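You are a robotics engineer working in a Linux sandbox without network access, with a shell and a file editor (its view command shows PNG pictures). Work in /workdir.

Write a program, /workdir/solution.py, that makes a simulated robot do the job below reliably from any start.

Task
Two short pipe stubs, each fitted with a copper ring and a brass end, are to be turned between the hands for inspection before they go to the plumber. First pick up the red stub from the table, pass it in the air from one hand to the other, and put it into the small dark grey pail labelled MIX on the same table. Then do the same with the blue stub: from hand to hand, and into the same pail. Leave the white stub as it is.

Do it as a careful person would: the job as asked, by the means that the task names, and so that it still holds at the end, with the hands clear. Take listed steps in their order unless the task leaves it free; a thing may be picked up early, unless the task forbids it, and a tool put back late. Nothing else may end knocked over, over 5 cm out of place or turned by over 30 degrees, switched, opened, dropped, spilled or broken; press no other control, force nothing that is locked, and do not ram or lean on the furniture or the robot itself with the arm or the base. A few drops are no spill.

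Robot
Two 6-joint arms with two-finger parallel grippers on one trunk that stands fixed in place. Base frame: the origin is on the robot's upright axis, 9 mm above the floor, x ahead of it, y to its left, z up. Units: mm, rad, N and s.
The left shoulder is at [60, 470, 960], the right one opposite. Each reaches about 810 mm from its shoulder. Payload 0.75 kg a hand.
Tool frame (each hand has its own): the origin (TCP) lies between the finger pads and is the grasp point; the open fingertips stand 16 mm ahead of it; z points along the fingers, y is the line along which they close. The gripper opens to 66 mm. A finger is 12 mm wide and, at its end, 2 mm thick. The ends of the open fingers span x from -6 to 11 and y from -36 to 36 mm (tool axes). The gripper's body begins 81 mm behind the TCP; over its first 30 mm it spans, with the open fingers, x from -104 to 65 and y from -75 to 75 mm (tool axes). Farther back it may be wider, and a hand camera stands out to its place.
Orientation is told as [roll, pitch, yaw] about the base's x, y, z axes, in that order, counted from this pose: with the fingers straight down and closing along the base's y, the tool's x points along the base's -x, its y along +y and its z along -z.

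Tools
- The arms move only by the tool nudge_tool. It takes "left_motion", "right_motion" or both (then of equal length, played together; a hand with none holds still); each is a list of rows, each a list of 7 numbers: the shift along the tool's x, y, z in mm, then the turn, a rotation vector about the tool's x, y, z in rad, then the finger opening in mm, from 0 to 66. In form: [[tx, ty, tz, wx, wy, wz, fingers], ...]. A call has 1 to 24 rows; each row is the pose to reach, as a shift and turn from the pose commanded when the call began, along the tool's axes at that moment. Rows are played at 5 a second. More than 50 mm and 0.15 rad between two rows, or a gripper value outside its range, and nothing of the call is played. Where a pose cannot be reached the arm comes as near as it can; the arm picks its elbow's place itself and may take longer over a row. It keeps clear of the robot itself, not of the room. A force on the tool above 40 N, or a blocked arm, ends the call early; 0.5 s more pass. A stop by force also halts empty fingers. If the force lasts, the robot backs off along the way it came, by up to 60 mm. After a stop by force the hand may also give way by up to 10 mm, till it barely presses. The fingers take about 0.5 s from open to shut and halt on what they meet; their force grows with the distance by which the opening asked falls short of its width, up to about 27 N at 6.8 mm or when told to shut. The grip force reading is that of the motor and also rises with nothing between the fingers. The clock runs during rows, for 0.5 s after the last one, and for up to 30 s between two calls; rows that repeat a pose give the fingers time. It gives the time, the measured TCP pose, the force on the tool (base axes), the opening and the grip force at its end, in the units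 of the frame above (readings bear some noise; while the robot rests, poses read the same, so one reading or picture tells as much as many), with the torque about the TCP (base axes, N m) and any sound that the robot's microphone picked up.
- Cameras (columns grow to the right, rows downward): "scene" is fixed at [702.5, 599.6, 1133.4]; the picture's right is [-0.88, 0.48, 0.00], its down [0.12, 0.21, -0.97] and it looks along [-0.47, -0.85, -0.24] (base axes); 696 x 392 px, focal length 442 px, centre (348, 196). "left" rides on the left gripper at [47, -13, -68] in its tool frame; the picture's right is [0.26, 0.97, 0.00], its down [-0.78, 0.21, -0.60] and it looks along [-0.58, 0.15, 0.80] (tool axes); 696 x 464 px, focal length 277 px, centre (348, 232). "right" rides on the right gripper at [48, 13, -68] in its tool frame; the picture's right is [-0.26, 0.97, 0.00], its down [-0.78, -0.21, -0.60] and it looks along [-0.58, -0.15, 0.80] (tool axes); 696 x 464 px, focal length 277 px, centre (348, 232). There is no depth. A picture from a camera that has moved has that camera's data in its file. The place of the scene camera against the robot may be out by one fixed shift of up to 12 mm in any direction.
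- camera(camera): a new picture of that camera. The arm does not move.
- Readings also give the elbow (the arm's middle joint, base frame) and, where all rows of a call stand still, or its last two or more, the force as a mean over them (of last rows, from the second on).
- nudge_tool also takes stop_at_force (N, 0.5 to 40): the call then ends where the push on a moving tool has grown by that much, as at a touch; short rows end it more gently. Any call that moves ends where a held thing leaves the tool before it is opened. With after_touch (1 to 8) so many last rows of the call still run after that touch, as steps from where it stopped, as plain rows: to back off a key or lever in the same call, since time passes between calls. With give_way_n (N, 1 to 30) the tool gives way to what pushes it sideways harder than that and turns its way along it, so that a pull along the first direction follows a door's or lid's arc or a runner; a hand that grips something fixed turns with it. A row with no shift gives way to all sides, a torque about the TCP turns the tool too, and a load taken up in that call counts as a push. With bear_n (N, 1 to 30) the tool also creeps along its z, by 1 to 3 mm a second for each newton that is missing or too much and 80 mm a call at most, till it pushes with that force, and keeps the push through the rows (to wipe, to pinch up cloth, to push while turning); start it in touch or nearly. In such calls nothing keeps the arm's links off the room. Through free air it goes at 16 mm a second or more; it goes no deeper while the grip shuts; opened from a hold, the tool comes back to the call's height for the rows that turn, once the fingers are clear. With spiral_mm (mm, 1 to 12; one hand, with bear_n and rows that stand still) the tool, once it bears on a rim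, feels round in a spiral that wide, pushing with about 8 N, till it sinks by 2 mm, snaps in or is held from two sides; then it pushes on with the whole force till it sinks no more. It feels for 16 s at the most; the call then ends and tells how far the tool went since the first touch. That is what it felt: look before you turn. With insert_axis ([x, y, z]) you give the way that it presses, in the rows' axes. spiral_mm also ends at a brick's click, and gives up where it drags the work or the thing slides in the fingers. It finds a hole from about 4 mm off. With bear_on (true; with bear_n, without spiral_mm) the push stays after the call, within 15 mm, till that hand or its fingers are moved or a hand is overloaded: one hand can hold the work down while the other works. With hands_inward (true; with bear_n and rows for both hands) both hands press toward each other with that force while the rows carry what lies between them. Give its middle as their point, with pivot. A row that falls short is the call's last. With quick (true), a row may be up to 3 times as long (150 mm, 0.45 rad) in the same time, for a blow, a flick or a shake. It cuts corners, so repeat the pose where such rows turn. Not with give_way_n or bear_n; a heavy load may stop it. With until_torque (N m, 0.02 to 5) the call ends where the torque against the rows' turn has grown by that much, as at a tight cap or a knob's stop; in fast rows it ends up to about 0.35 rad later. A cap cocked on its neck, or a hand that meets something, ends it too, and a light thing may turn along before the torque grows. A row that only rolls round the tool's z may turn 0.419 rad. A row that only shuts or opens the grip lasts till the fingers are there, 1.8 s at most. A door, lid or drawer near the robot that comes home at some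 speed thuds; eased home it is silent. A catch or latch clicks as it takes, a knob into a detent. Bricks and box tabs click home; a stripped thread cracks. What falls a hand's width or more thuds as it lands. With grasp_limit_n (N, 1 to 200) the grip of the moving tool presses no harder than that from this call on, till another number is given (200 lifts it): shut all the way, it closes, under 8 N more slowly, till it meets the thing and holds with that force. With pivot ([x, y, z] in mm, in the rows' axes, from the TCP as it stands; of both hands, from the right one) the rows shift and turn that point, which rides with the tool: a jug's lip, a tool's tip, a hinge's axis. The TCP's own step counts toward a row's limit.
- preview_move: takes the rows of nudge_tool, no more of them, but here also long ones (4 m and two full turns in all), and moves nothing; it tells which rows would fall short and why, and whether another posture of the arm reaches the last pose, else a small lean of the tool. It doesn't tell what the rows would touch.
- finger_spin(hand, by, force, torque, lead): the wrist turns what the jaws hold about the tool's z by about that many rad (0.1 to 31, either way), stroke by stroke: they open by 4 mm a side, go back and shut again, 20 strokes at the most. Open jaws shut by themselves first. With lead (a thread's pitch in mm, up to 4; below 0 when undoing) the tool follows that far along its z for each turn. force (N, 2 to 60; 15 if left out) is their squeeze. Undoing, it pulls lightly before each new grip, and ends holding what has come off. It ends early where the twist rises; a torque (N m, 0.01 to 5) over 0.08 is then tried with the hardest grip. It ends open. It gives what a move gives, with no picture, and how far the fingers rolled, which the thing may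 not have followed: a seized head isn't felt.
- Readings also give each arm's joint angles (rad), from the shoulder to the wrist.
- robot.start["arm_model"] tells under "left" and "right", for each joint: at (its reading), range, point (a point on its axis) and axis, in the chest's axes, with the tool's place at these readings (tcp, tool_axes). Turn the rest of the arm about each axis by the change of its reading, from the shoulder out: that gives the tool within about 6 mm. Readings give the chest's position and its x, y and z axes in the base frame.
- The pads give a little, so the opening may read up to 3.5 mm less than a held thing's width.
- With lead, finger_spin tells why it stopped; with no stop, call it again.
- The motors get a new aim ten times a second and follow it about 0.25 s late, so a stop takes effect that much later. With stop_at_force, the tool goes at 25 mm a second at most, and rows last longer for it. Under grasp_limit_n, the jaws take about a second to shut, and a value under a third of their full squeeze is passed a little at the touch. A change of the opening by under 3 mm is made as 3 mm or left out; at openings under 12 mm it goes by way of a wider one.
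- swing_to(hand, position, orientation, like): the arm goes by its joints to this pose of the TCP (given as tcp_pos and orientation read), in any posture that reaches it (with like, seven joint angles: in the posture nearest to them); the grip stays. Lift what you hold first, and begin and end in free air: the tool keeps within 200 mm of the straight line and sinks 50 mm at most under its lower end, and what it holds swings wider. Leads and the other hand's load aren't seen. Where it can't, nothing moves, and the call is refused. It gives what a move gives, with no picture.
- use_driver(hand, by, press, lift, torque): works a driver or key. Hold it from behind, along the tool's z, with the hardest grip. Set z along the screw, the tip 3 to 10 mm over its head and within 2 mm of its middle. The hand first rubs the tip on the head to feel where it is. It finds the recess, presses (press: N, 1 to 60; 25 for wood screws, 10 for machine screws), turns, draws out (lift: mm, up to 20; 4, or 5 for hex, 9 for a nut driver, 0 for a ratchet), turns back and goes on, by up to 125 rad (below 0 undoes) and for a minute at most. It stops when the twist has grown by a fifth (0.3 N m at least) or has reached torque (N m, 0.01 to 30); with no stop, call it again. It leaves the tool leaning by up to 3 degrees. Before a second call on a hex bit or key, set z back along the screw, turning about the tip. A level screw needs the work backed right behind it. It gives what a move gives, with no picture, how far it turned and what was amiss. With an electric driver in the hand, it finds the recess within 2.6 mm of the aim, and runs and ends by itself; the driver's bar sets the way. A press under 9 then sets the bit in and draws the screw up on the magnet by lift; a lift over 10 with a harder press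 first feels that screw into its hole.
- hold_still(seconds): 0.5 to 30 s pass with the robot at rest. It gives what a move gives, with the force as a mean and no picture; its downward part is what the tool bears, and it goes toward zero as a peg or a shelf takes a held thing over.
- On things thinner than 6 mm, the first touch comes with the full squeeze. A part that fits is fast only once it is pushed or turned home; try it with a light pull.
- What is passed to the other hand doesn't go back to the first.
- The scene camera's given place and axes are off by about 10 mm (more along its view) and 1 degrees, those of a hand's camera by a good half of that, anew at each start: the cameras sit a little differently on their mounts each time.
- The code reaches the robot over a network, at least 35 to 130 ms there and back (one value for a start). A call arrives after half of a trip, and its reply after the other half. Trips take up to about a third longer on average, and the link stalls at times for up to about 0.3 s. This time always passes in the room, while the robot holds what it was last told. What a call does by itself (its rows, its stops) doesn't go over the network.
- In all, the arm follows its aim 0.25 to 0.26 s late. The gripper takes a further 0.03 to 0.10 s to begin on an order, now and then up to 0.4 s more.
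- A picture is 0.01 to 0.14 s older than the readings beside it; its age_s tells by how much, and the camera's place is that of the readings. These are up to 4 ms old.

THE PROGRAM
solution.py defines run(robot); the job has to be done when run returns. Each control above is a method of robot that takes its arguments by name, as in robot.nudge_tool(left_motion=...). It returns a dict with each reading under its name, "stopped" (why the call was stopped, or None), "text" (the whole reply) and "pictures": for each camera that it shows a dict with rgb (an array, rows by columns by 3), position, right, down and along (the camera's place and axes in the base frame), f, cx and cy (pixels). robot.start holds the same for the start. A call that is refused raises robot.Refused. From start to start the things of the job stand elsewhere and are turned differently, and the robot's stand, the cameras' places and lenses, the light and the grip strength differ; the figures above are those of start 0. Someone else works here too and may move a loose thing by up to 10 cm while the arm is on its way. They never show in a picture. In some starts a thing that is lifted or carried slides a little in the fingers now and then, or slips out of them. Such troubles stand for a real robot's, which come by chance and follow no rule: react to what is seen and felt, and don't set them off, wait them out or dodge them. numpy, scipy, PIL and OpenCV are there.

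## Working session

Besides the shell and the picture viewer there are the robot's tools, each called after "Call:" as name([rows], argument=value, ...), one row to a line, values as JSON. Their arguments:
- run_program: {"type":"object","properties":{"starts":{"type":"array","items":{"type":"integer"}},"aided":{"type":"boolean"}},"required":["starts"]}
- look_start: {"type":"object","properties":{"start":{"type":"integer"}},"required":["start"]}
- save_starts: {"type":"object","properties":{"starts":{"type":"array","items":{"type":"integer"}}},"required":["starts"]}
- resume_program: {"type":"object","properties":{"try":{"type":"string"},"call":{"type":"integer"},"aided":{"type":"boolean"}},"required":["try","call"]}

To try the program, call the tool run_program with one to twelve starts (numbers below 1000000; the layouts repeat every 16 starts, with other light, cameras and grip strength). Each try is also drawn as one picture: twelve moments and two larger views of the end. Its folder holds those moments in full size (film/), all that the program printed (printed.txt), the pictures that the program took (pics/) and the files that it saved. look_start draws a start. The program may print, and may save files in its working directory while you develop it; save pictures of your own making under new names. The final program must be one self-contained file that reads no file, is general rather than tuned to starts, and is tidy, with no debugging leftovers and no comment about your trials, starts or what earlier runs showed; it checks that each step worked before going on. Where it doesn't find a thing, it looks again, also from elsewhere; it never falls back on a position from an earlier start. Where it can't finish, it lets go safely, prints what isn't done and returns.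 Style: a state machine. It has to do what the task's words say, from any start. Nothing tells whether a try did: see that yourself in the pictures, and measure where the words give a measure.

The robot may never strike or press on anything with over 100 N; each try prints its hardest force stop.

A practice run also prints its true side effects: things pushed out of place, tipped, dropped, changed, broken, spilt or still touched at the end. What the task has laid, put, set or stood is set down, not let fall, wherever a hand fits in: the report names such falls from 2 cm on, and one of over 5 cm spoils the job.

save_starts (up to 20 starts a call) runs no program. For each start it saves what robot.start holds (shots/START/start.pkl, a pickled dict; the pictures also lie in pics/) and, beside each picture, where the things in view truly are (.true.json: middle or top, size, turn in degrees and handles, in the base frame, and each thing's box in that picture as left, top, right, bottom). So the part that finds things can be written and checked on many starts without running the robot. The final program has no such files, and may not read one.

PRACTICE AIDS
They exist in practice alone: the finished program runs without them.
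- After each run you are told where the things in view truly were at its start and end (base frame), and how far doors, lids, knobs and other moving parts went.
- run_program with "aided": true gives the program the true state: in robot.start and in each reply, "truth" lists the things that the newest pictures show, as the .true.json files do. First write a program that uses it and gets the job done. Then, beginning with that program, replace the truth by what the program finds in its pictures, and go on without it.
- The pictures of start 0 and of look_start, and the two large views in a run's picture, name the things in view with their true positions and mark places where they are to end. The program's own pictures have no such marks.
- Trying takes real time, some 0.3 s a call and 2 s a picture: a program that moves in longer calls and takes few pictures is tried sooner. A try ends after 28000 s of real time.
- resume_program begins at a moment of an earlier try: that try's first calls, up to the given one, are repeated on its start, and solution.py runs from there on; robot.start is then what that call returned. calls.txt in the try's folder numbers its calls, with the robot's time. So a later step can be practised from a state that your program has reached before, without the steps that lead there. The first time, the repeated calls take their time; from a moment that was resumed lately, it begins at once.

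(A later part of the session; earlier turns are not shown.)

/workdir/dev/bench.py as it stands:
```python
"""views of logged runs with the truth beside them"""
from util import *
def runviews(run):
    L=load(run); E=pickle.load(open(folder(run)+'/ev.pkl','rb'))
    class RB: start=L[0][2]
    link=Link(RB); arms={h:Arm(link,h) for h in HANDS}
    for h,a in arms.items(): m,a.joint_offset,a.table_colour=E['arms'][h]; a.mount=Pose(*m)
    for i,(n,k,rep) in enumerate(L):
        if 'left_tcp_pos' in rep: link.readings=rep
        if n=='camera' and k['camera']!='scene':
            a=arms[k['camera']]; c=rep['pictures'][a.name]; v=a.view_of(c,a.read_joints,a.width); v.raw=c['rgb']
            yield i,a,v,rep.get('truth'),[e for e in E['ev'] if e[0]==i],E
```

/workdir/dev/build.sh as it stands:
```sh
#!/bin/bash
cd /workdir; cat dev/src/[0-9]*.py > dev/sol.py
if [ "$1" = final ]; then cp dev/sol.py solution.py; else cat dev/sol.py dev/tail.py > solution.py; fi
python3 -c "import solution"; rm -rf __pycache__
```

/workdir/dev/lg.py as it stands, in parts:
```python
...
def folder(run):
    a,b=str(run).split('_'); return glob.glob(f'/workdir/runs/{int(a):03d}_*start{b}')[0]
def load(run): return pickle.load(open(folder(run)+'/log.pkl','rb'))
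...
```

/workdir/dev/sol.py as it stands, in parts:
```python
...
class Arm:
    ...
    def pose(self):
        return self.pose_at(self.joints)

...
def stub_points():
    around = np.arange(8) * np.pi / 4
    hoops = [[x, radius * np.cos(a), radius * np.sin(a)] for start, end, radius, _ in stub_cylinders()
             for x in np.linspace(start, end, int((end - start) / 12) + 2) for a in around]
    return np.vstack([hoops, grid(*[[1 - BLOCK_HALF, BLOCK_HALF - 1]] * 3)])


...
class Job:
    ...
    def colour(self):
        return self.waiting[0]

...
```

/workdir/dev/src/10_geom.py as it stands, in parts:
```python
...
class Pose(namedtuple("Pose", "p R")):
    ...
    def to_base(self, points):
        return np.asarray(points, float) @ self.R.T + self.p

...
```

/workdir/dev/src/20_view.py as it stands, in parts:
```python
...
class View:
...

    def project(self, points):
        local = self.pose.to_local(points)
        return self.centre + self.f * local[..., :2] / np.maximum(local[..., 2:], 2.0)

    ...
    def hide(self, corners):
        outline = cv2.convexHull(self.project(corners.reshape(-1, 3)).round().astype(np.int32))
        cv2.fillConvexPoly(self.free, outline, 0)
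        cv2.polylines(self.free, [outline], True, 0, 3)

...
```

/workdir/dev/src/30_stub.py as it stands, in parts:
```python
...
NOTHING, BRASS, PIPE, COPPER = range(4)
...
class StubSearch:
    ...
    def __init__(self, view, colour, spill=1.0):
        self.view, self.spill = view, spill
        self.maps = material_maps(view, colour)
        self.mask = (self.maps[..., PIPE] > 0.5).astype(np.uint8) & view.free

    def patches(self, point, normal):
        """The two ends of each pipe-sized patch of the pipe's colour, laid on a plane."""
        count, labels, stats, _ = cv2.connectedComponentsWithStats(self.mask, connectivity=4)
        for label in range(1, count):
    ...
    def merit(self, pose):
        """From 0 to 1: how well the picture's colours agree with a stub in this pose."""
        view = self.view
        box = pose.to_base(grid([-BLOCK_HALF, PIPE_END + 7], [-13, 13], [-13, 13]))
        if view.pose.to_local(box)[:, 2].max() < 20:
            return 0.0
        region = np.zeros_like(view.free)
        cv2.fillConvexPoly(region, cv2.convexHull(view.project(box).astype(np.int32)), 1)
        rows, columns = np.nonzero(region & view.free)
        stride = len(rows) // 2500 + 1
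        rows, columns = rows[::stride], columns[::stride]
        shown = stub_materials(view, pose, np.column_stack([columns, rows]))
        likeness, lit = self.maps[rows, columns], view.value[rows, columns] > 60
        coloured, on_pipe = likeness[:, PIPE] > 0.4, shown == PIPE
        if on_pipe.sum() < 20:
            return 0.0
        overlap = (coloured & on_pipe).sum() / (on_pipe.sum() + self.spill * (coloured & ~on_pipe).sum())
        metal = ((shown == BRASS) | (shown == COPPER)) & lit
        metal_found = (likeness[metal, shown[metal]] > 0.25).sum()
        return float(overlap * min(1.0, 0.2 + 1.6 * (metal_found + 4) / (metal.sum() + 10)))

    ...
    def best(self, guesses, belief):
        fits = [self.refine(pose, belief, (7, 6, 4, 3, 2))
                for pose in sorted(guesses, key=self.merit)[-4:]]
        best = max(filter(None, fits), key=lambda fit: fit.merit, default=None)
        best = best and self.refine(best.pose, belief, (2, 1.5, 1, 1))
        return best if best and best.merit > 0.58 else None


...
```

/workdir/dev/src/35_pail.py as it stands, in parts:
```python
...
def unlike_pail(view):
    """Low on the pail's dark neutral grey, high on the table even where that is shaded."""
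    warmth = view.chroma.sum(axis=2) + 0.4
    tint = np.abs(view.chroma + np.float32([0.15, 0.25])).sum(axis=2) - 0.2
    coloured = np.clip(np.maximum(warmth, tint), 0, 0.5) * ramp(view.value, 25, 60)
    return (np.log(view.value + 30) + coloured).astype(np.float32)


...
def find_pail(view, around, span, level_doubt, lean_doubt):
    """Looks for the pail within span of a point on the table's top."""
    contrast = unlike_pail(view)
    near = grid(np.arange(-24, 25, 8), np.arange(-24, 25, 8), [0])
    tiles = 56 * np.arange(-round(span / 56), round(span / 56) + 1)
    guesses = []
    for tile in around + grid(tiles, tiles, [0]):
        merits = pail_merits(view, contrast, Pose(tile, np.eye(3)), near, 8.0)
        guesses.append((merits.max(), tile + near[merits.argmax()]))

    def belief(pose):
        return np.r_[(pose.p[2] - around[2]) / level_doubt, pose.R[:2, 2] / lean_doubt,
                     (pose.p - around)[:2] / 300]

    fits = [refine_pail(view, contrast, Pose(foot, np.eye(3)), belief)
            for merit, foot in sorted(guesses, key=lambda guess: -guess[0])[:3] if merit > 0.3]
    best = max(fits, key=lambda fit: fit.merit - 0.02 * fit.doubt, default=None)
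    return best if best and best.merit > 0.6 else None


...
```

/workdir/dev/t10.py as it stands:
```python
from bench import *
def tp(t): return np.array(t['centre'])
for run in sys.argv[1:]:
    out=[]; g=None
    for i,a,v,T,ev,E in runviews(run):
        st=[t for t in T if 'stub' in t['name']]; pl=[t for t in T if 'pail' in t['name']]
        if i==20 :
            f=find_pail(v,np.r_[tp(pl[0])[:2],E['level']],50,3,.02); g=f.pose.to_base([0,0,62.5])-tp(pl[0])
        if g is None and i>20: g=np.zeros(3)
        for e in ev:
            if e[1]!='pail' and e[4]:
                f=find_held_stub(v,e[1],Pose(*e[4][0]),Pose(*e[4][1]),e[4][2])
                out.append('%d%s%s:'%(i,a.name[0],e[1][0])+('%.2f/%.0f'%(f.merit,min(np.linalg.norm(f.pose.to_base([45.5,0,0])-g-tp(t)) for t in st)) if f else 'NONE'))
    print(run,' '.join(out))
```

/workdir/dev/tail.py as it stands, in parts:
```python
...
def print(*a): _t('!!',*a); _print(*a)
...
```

View /workdir/pics/a.png

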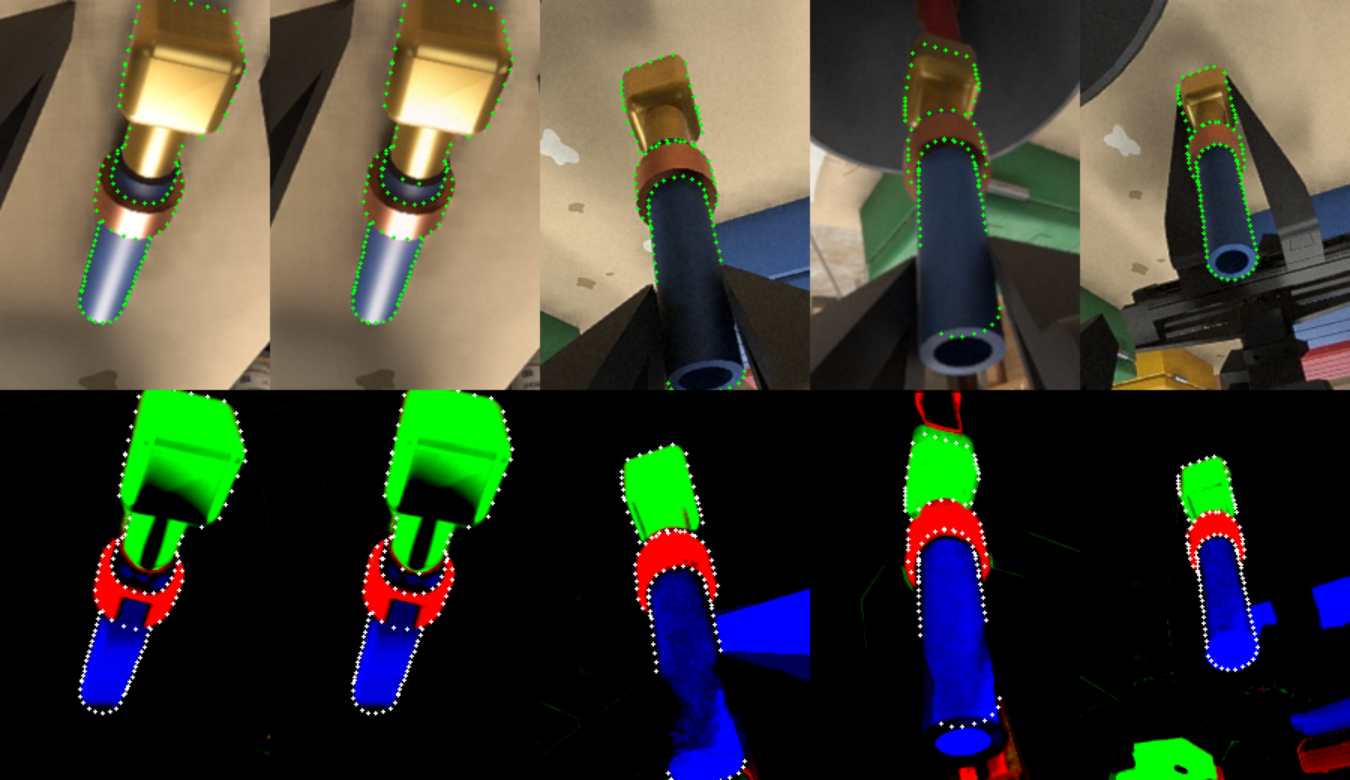

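```bash
cd /workdir/dev; python3 - <<'E'
p='src/30_stub.py'; s=open(p).read()
s=s.replace('''        self.mask = (self.maps[..., PIPE] > 0.5).astype(np.uint8) & view.free
''','''        self.mask = (self.maps[..., PIPE] > 0.5).astype(np.uint8) & view.free
        # Glare and deep shade turn a coloured pipe grey, so grey counts less against it.
        grey = (view.tint() < 0.25) | (view.value < 35)
        self.against = np.where(grey & (colour != "white"), 0.4, 1.0)
''')
s=s.replace('''        overlap = (coloured & on_pipe).sum() / (on_pipe.sum() + self.spill * (coloured & ~on_pipe).sum())
''','''        hits, missed = (coloured & on_pipe).sum(), self.against[rows, columns][on_pipe & ~coloured].sum()
        overlap = hits / (hits + missed + self.spill * (coloured & ~on_pipe).sum())
''').replace('best.merit > 0.58','best.merit > 0.6')
open(p,'w').write(s)
p='src/20_view.py'; s=open(p).read()
s=s.replace('''    def project(self, points):''','''    def tint(self):
        """How far each pixel is from neutral grey, once chroma is counted from the table's colour."""
        return np.abs(self.chroma + np.float32([0.15, 0.25])).sum(axis=2)

    def project(self, points):''')
open(p,'w').write(s)
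p='src/35_pail.py'; s=open(p).read()
s=s.replace('''    tint = np.abs(view.chroma + np.float32([0.15, 0.25])).sum(axis=2) - 0.2
''','').replace('np.maximum(warmth, tint)','np.maximum(warmth, view.tint() - 0.2)')
open(p,'w').write(s)
E
bash build.sh; python3 t10.py 5_0 6_9; cat > t11.py <<'E'
from bench import *
def tp(t): return np.array(t['centre'])
for run in sys.argv[1:]:
    out=[]; R=[]
    for i,a,v,T,ev,E in runviews(run):
        pl=[t for t in T if 'pail' in t['name']]
        if not pl: continue
        held=[e for e in ev if e[1]!='pail' and e[4] and e[3]]
        if not (i<=20 or (any(e[1]=='pail' for e in ev) and a.pose.p[2]>E['level']+150)): continue
        if held: v.hide(Pose(*held[0][3]).to_base(stub_points()))
        f=find_pail(v,np.r_[tp(pl[0])[:2]+[30,-40],E['level']],120,3,.02)
        R.append((i,a.name[0]+'*'*len(held),f,f and f.pose.to_base([0,0,125])-tp(pl[0])-[0,0,62.5]))
    g=np.median([r[3] for r in R if r[2]],axis=0)
    print(run,g,' '.join('%d%s:'%r[:2]+('%.2f/%.1f/%.0f'%(r[2].merit,r[2].doubt,np.linalg.norm((r[3]-g)[:2])) if r[2] else '-') for r in R))
E
python3 t11.py 5_0 6_1 6_2 6_3 6_4 6_5 6_6 6_7 6_8 6_9; python3 - <<'E'
from util import *
for s in range(1,10):
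    E=pickle.load(open(folder(f'6_{s}')+'/ev.pkl','rb')); print(np.round(E['arms']['left'][2]*100),np.round(E['arms']['right'][2]*100),end=';')
E
```

```text
5_0 29lr:0.93/6 32lr:0.90/6 34lr:0.80/10 36rr:0.95/9 38rr:0.93/9 40rr:0.95/8 48rr:0.96/8 50rr:0.97/7 68lb:NONE 78lb:0.98/7 81lb:0.96/7 84lb:0.90/7 86rb:0.89/11 88rb:0.88/9 92rb:0.89/8 99rb:0.76/9 101rb:0.94/10 103rb:0.96/7 105rb:0.95/8
6_9 26lr:0.98/8 29lr:0.98/7 32lr:0.98/7 34rr:0.95/7 36rr:0.96/7 38rr:0.96/7 44rr:0.95/6 46rr:0.94/10 59lb:0.93/9 61lb:0.76/8 69lb:0.92/9 73lb:0.74/8 81lb:0.93/9 83lb:0.77/8 91lb:0.92/9 99lb:0.92/8 107lb:0.93/8 110lb:0.77/8 118lb:0.92/8 126lb:0.92/9 128lb:0.75/8
5_0 [-9.3  1.2  4.5] 1l:- 2r:0.97/0.8/4 5r:0.95/0.6/2 7r:0.97/0.8/4 9r:0.89/0.7/1 11r:0.99/1.1/5 14l:0.97/0.8/6 16l:1.00/0.7/3 18l:0.97/0.9/5 20l:1.00/0.4/5 50r*:1.00/1.8/3 60l:0.70/0.5/3 63r:1.00/0.5/1 72l:- 101r*:1.00/1.4/3 103r*:1.00/1.5/3 105r*:1.00/1.5/2 115l:0.79/0.5/3
6_1 [-7.2 -1.5  5.4] 1l:0.76/4.2/2 2r:1.00/1.0/1 5r:0.89/0.7/4 7r:0.92/0.7/0 9r:0.77/0.7/6 11r:0.93/0.6/7 14l:0.90/0.8/4 16l:0.94/0.7/3 18l:0.84/1.0/5 20l:0.92/0.5/6 34l:- 42l:- 50l:- 58l:- 72l:-
6_2 [2.6 9.  9.5] 1l:0.78/3.6/1 2r:0.99/0.8/4 5r:0.99/0.7/3 7r:0.92/0.9/3 9r:0.90/0.6/5 11r:0.97/1.1/6 14l:0.94/0.7/5 16l:0.93/0.6/2 18l:0.92/0.8/2 20l:0.99/0.4/5 50r*:1.00/1.9/6 60l:0.92/0.4/3 88r*:1.00/1.5/5 93r*:1.00/0.7/5 103l:0.89/0.4/3
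6_3 [ 0.6 -7.7  7.4] 1l:0.94/3.7/1 2r:0.92/0.8/3 5r:0.96/0.6/1 7r:0.94/0.9/3 9r:0.70/0.7/2 11r:1.00/2.1/3 14l:0.95/0.7/5 16l:0.90/0.8/3 18l:0.84/1.2/5 20l:0.94/0.5/7 46r*:0.81/1.8/5 54l:0.80/0.5/3 64l:- 89r*:0.87/2.2/5 99l:0.80/0.5/3
6_4 [-1.7  0.8  7.1] 1l:0.67/2.8/3 2r:0.98/1.1/2 5r:0.89/0.7/3 7r:1.00/0.7/1 9r:0.84/0.9/3 11r:0.88/0.7/4 14l:0.94/0.9/2 16l:0.94/0.8/2 18l:0.92/0.8/2 20l:0.94/0.5/3 32l:0.98/1.2/2 66r*:1.00/1.7/4 74l:0.99/0.6/3 101r*:0.91/2.2/5 110l:0.77/0.4/1
6_5 [1.8 3.6 5.4] 1l:- 2r:0.99/0.7/3 5r:0.99/0.5/3 7r:0.98/0.7/3 9r:0.88/0.5/4 11r:0.95/0.6/4 14l:0.96/0.6/4 16l:0.97/0.9/2 18l:0.99/0.9/2 20l:0.93/0.6/6 50r*:0.95/1.9/4 60l:0.91/0.5/2 89r*:0.95/2.1/3 97l:0.91/0.5/2
6_6 [-6.5  0.9  6.8] 1l:0.68/3.6/1 2r:0.99/0.8/1 5r:0.97/0.5/1 7r:0.96/0.7/2 9r:0.86/0.5/3 11r:0.96/0.9/4 14l:0.97/0.7/4 16l:0.98/1.1/3 18l:0.96/1.0/4 20l:0.99/0.7/6 50r*:1.00/1.5/4 58l:0.92/0.5/1 88r*:1.00/1.7/4 98l:0.92/0.5/1
6_7 [ 2.5 -4.7  7.6] 1l:- 2r:0.98/1.6/0 5r:0.89/1.2/1 7r:0.85/0.9/3 9r:0.86/1.2/2 11r:0.87/0.9/5 14l:0.84/1.3/4 16l:1.00/0.9/3 18l:0.88/0.8/4 20l:0.90/2.0/5 50r*:0.91/2.5/7 59l:1.00/0.6/3 89r*:1.00/1.1/6 99l:1.00/0.6/3
6_8 [-3.1 -0.9  3.7] 1l:0.94/2.1/7 2r:0.89/1.3/1 5r:0.95/0.7/4 7r:0.83/0.6/0 9r:0.87/0.8/3 11r:0.95/0.5/4 14l:0.83/0.5/2 16l:0.90/0.7/4 18l:0.80/0.6/4 20l:0.80/0.4/4 49r*:0.62/3.3/5 52r*:0.81/2.1/5 60l:0.94/0.6/1 72l:0.87/0.8/2
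6_9 [-7.2 -4.8  5.2] 1l:- 2r:0.82/1.3/2 5r:0.93/0.5/4 7r:0.82/0.6/1 9r:0.82/0.7/3 11r:0.92/0.4/6 14l:0.86/0.6/5 16l:0.85/0.7/2 18l:0.73/0.8/5 20l:0.92/0.5/7 46r*:0.74/2.2/7 55l:0.97/0.6/2 65l:0.85/0.9/1 77l:0.89/0.9/1 87l:0.85/0.9/1 95l:0.85/0.9/1 103l:0.85/0.9/0 114l:0.84/0.9/1 122l:0.85/0.9/0
[13. 23.] [15. 22.];[10. 18.] [13. 20.];[ 9. 16.] [ 9. 17.];[12. 24.] [12. 24.];[14. 24.] [16. 23.];[ 9. 13.] [12. 16.];[ 9. 15.] [13. 18.];[ 8. 22.] [11. 23.];[13. 20.] [16. 23.];
```

```bash
cd /workdir/dev; cat > t12.py <<'E'
from bench import *
def tp(t): return np.array(t['centre'])
P=[(70,60,125),(71,60,125),(71,61,125),(72,61,125),(71,59,125),(72,60,125)]
res={p:[] for p in P}
for run in sys.argv[1:]:
    V=[]
    for i,a,v,T,ev,E in runviews(run):
        pl=[t for t in T if 'pail' in t['name']]
        if pl and 1<i<=20: V.append((v,tp(pl[0]),E['level']))
    for p in P:
        sol.PAIL_RIM_RADIUS,sol.PAIL_FOOT_RADIUS,sol.PAIL_HEIGHT=p
        R=[(find_pail(v,np.r_[t[:2],lev],0,20,.02),t,lev) for v,t,lev in V]
        e=np.array([np.r_[(f.pose.to_base([0,0,125])-t)[:2],f.pose.p[2]-lev,f.merit,f.doubt] for f,t,lev in R if f]); e[:,:2]-=e[:,:2].mean(0)
        res[p]+=list(e)
np.set_printoptions(precision=2)
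for p in P: print(p,np.mean(res[p],0),np.std(res[p],0))
E
python3 t12.py 5_0 6_1 6_2 6_3 6_4 6_5 6_6 6_7 6_8 6_9
```

```text
(70, 60, 125) [ 0.   -0.    3.31  0.92  0.81] [2.22 3.   1.6  0.06 0.34]
(71, 60, 125) [-0.    0.    2.16  0.91  0.83] [1.78 2.41 1.43 0.07 0.34]
(71, 61, 125) [-0.    0.    1.43  0.92  0.81] [1.35 1.82 1.4  0.06 0.34]
(72, 61, 125) [ 0.   -0.    0.28  0.92  0.83] [1.22 1.52 1.5  0.07 0.34]
(71, 59, 125) [-0.   -0.    2.86  0.9   0.84] [2.23 3.04 1.58 0.07 0.33]
(72, 60, 125) [-0.    0.    1.03  0.91  0.84] [1.57 2.06 1.6  0.07 0.34]
```

```bash
cd /workdir/dev; wc -l src/*.py tail.py build.sh; cat build.sh; cat src/00_head.py src/10_geom.py src/20_view.py
```

```text
   36 src/00_head.py
   80 src/10_geom.py
  155 src/20_view.py
  225 src/30_stub.py
  134 src/35_pail.py
  204 src/40_arm.py
   67 src/45_calib.py
  110 src/50_plan.py
  235 src/55_choose.py
  323 src/60_job.py
   74 tail.py
    4 build.sh
 1647 total
#!/bin/bash
cd /workdir; cat dev/src/[0-9]*.py > dev/sol.py
if [ "$1" = final ]; then cp dev/sol.py solution.py; else cat dev/sol.py dev/tail.py > solution.py; fi
python3 -c "import solution"; rm -rf __pycache__
"""Pass the red and then the blue pipe stub from hand to hand and set each down in the pail.

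Units are mm, rad and N. A pose is a point and a rotation matrix, in the base frame unless
said otherwise.
"""
import enum
import functools
import itertools
import math
from collections import namedtuple

import cv2
import numpy as np
from scipy.spatial import KDTree
from scipy.spatial.transform import Rotation

HANDS = ("left", "right")
UP = np.array([0.0, 0.0, 1.0])
FINGERS_DOWN = np.diag([-1.0, 1.0, -1.0])

# A stub's frame sits in the middle of its brass block; x runs to the open end of the pipe.
BLOCK_HALF, BLOCK_ROUNDING = 11.0, 3.5
NECK_RADIUS = 6.7
PIPE_START, PIPE_END, PIPE_RADIUS = 31.0, 102.0, 8.0
RING_START, RING_END, RING_RADIUS = 37.0, 47.5, 11.0

PAIL_HEIGHT, PAIL_RIM_RADIUS, PAIL_FOOT_RADIUS, PAIL_WALL = 125.0, 70.0, 60.0, 3.0

# The middle of the ground that both hands reach, and a first guess at a work table's height.
WORK_AREA, USUAL_LEVEL = np.array([390.0, 0.0]), 760.0

WIDE_OPEN = 66.0
FINGERTIP = np.array([2.3, 0.0, 16.5])
PAD = np.array([2.3, 0.0, 11.0])


# ---------------------------------------------------------------- geometry

class Pose(namedtuple("Pose", "p R")):
    def __matmul__(self, other):
        return Pose(self.p + self.R @ other.p, self.R @ other.R)

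    def inverse(self):
        return Pose(-self.R.T @ self.p, self.R.T)

    def to_base(self, points):
        return np.asarray(points, float) @ self.R.T + self.p

    def to_local(self, points):
        return (np.asarray(points, float) - self.p) @ self.R

    def shifted(self, shift):
        return Pose(self.p + shift, self.R)

    def advanced(self, distance):
        return self.shifted(distance * self.R[:, 2])


def unit(v):
    return v / np.maximum(np.linalg.norm(v, axis=-1, keepdims=True), 1e-9)


def turn(vector):
    return cv2.Rodrigues(np.asarray(vector, float))[0]


def turn_vector(matrix):
    return Rotation.from_matrix(matrix).as_rotvec()


def rot_x(angle):
    c, s = math.cos(angle), math.sin(angle)
    return np.array([[1, 0, 0], [0, c, -s], [0, s, c]])


def rot_y(angle):
    c, s = math.cos(angle), math.sin(angle)
    return np.array([[c, 0, s], [0, 1, 0], [-s, 0, c]])


def rot_z(angle):
    c, s = math.cos(angle), math.sin(angle)
    return np.array([[c, -s, 0], [s, c, 0], [0, 0, 1]])


def angle_between(a, b):
    return float(np.arccos(np.clip(unit(a) @ unit(b), -1, 1)))


def axes_along(x_axis, z_hint):
    """Axes with the given x and with z as near to the hint as can be."""
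    x = unit(x_axis)
    y = unit(np.cross(z_hint, x))
    return np.column_stack([x, y, np.cross(x, y)])


def between(start, goal, share):
    swing = turn_vector(start.R.T @ goal.R)
    return Pose(start.p + share * (goal.p - start.p), start.R @ turn(share * swing))


def grid(*ranges):
    return np.stack(np.meshgrid(*ranges, indexing="ij"), -1).reshape(-1, len(ranges)).astype(float)


def robust_step(residuals, weights, prior, size, scale):
    """One Gauss-Newton step from zero; gives the step and its covariance."""
    zero, probes = np.zeros(size), 1e-4 * np.eye(size)
    r, s = residuals(zero), prior(zero)
    jr = np.column_stack([residuals(d) - r for d in probes]) / 1e-4
    js = np.column_stack([prior(d) - s for d in probes]) / 1e-4
    w = weights / (1 + (r / scale) ** 2) ** 2
    covariance = np.linalg.inv(jr.T @ (jr * w[:, None]) + js.T @ js + 1e-6 * np.eye(size))
    return -covariance @ (jr.T @ (w * r) + js.T @ s), covariance


# ---------------------------------------------------------------- pictures

# One finger, as x, distance outward from the inner face of its tip, and z in the tool frame.
FINGER_EDGES = np.array([[[-19.3, 4.7, -30.0], [-2.7, 0.1, 16.0]],
                         [[-0.5, 0.0, 16.5], [5.5, 0.1, 16.8]],
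                         [[7.3, 2.3, 16.0], [13.7, 15.6, -15.0]]])
# Its cross-sections: z, least and greatest x, least and greatest distance outward.
FINGER_SECTIONS = np.array([[16.5, -2.7, 7.3, 0.0, 2.3], [-15.0, -14.0, 18.5, 3.0, 15.6],
                            [-36.0, -23.0, 28.0, 5.0, 24.0], [-48.0, -23.0, 28.0, 6.0, 27.0],
                            [-70.0, -19.0, 24.0, 6.0, 28.0]])


def finger_corners(side, width, sections=FINGER_SECTIONS):
    return np.array([[[x, side * (width / 2 + y), z] for x in (x0, x1) for y in (y0, y1)]
                     for z, x0, x1, y0, y1 in sections])


def sample(image, pixels):
    pixels = np.asarray(pixels, np.float32)
    table = pixels.reshape(-1, pixels.shape[-2], 2)
    values = cv2.remap(image, table, None, cv2.INTER_LINEAR, borderMode=cv2.BORDER_REPLICATE)
    return values.reshape(pixels.shape[:-1] + image.shape[2:])


def ramp(value, low, high):
    return np.clip((value - low) / (high - low), 0, 1)


class View:
    """A picture, the pose of its camera and the pixels that the hand's own fingers leave free."""

    def __init__(self, picture, pose):
        self.pose = pose
        self.f = picture["f"]
        self.centre = np.array([picture["cx"], picture["cy"]]) - 0.5
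        self.rgb = cv2.GaussianBlur(np.asarray(picture["rgb"], np.float32), (0, 0), 0.7)
        self.value = self.rgb.max(axis=2)
        self.free = np.zeros(self.value.shape, np.uint8)
        self.free[2:-2, 2:-2] = 1
        logs = np.log(self.rgb + 8)
        self.chroma = logs[..., :2] - logs[..., 1:]

    def tint(self):
        """How far each pixel is from neutral grey, once chroma is counted from the table's colour."""
        return np.abs(self.chroma + np.float32([0.15, 0.25])).sum(axis=2)

    def project(self, points):
        local = self.pose.to_local(points)
        return self.centre + self.f * local[..., :2] / np.maximum(local[..., 2:], 2.0)

    def rays(self, pixels):
        flat = (np.asarray(pixels, float) - self.centre) / self.f
        return unit(np.concatenate([flat, np.ones_like(flat[..., :1])], -1) @ self.pose.R.T)

    def on_plane(self, pixels, point, normal):
        """Where the pixels' rays meet a plane; very far away where they miss it."""
        rays = self.rays(pixels)
        nearness = (rays @ normal) / ((point - self.pose.p) @ normal)
        return self.pose.p + rays / np.maximum(nearness, 1e-4)[..., None]

    def normals(self, points, tangents):
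        along = unit(self.project(points + 0.1 * tangents) - self.project(points))
        return np.stack([along[..., 1], -along[..., 0]], -1)

    def is_free(self, pixels):
        return sample(self.free, np.round(pixels)) > 0

    def hide(self, corners):
        outline = cv2.convexHull(self.project(corners.reshape(-1, 3)).round().astype(np.int32))
        cv2.fillConvexPoly(self.free, outline, 0)
        cv2.polylines(self.free, [outline], True, 0, 3)

    def hide_fingers(self, tool, width):
        for side in (-1, 1):
            corners = tool.to_base(finger_corners(side, width))
            for i in range(len(corners) - 1):
                self.hide(corners[i:i + 2])

    def scan_lines(self, pixels, normals, reach):
        """Pixels at half-pixel steps along each normal, and their distances from the middle."""
        offsets = np.arange(-2 * round(reach) - 2, 2 * round(reach) + 3) / 2
        return pixels[:, None] + offsets[:, None] * normals[:, None], offsets

    def strongest_rise(self, profiles, lines, offsets):
        """On each scan line: where its profile rises most, and by how much."""
        free = self.is_free(lines)
        rise = (profiles[:, 4:] - profiles[:, :-4]) * (free[:, 4:] & free[:, :-4])
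        nearness = 1 - 0.5 * (offsets[2:-2] / offsets[-1]) ** 2
        best, rows = (rise * nearness).argmax(axis=1), np.arange(len(rise))
        return lines[rows, best + 2], rise[rows, best]

    def sharpen(self, pixels, normals):
        """Moves edge pixels to where the colour is midway between those on the two sides."""
        offsets = np.linspace(-2.5, 2.5, 11)
        colours = sample(self.rgb, pixels[:, None] + offsets[:, None] * normals[:, None])
        change = colours[:, -1] - colours[:, 0]
        share = np.einsum("nkc,nc->nk", colours - colours[:, :1], change)
        share = np.clip(share / ((change ** 2).sum(axis=1, keepdims=True) + 1), 0, 1)
        shift = 2.5 - 0.25 * (share[:, 1:] + share[:, :-1]).sum(axis=1)
        return pixels + np.clip(shift, -1.2, 1.2)[:, None] * normals


def finger_outline(width):
    points, tangents = [], []
    for side in (-1, 1):
        for (a, b), count in zip((FINGER_EDGES + [0, width / 2, 0]) * [1, side, 1], (14, 6, 12)):
            points.append(a + np.linspace(0.05, 0.95, count)[:, None] * (b - a))
            tangents.append(np.tile(side * unit(b - a), (count, 1)))
    return np.vstack(points), np.vstack(tangents)


def fit_camera_mount(pictures, width, nominal):
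    """A hand camera's true pose in its tool frame, from the outline of the black fingers.

    Also gives the share of that outline which was found.
    """
    brightest = np.max([picture["rgb"] for picture in pictures], axis=0)
    view = View(dict(pictures[0], rgb=brightest), nominal)
    light = np.log(view.value + 15)
    points, tangents = finger_outline(width)
    normals = view.normals(points, tangents)
    shift = np.zeros(3)
    for step, gap in ((2.0, 6.0), (0.5, 2.5)):
        shifts = shift + step * grid(*[np.arange(-11, 12)] * 3)
        pixels = view.project(points - shifts[:, None])
        inside = sample(light, pixels - gap * normals)
        outside = sample(light, pixels + gap * normals)
        merit = np.clip(outside - inside, -1, 1) - ramp(inside, 4.4, 5.0)
        shift = shifts[(merit.mean(axis=1) - 5e-5 * (shifts ** 2).sum(axis=1)).argmax()]

    def project(x):
        view.pose = Pose(nominal.p + x[:3], nominal.R @ turn(x[3:]))
        return view.project(points)

    x = np.r_[shift, 0, 0, 0]
    for reach in (6, 4, 3, 2, 2):
        lines, offsets = view.scan_lines(project(x), normals, reach)
        found, rise = view.strongest_rise(sample(view.value, lines), lines, offsets)
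        found = view.sharpen(found, normals)
        x = x + robust_step(lambda d: ((project(x + d) - found) * normals).sum(axis=1),
                            4.0 * (rise > 12), lambda d: (x + d) / np.repeat([6.0, 0.01], 3),
                            6, reach / 1.5)[0]
    miss = np.abs(((project(x) - found) * normals).sum(axis=1))
    return view.pose, float(np.mean((rise > 12) & (miss < 1.0)))


def table_chroma(view, level):
    """The table's colour as this camera renders it; other colours are judged against it."""
    pixels = view.project(grid(np.arange(280, 560, 8), np.arange(-100, 200, 8), [level]))
    bright = view.is_free(pixels) & (sample(view.value, pixels) > 90)
    unclipped = bright & (sample(view.value, pixels) < 250)
    chosen = unclipped if unclipped.sum() > 0.5 * bright.sum() else bright
    return np.median(sample(view.chroma, pixels)[chosen], axis=0) if chosen.sum() > 50 else None
```

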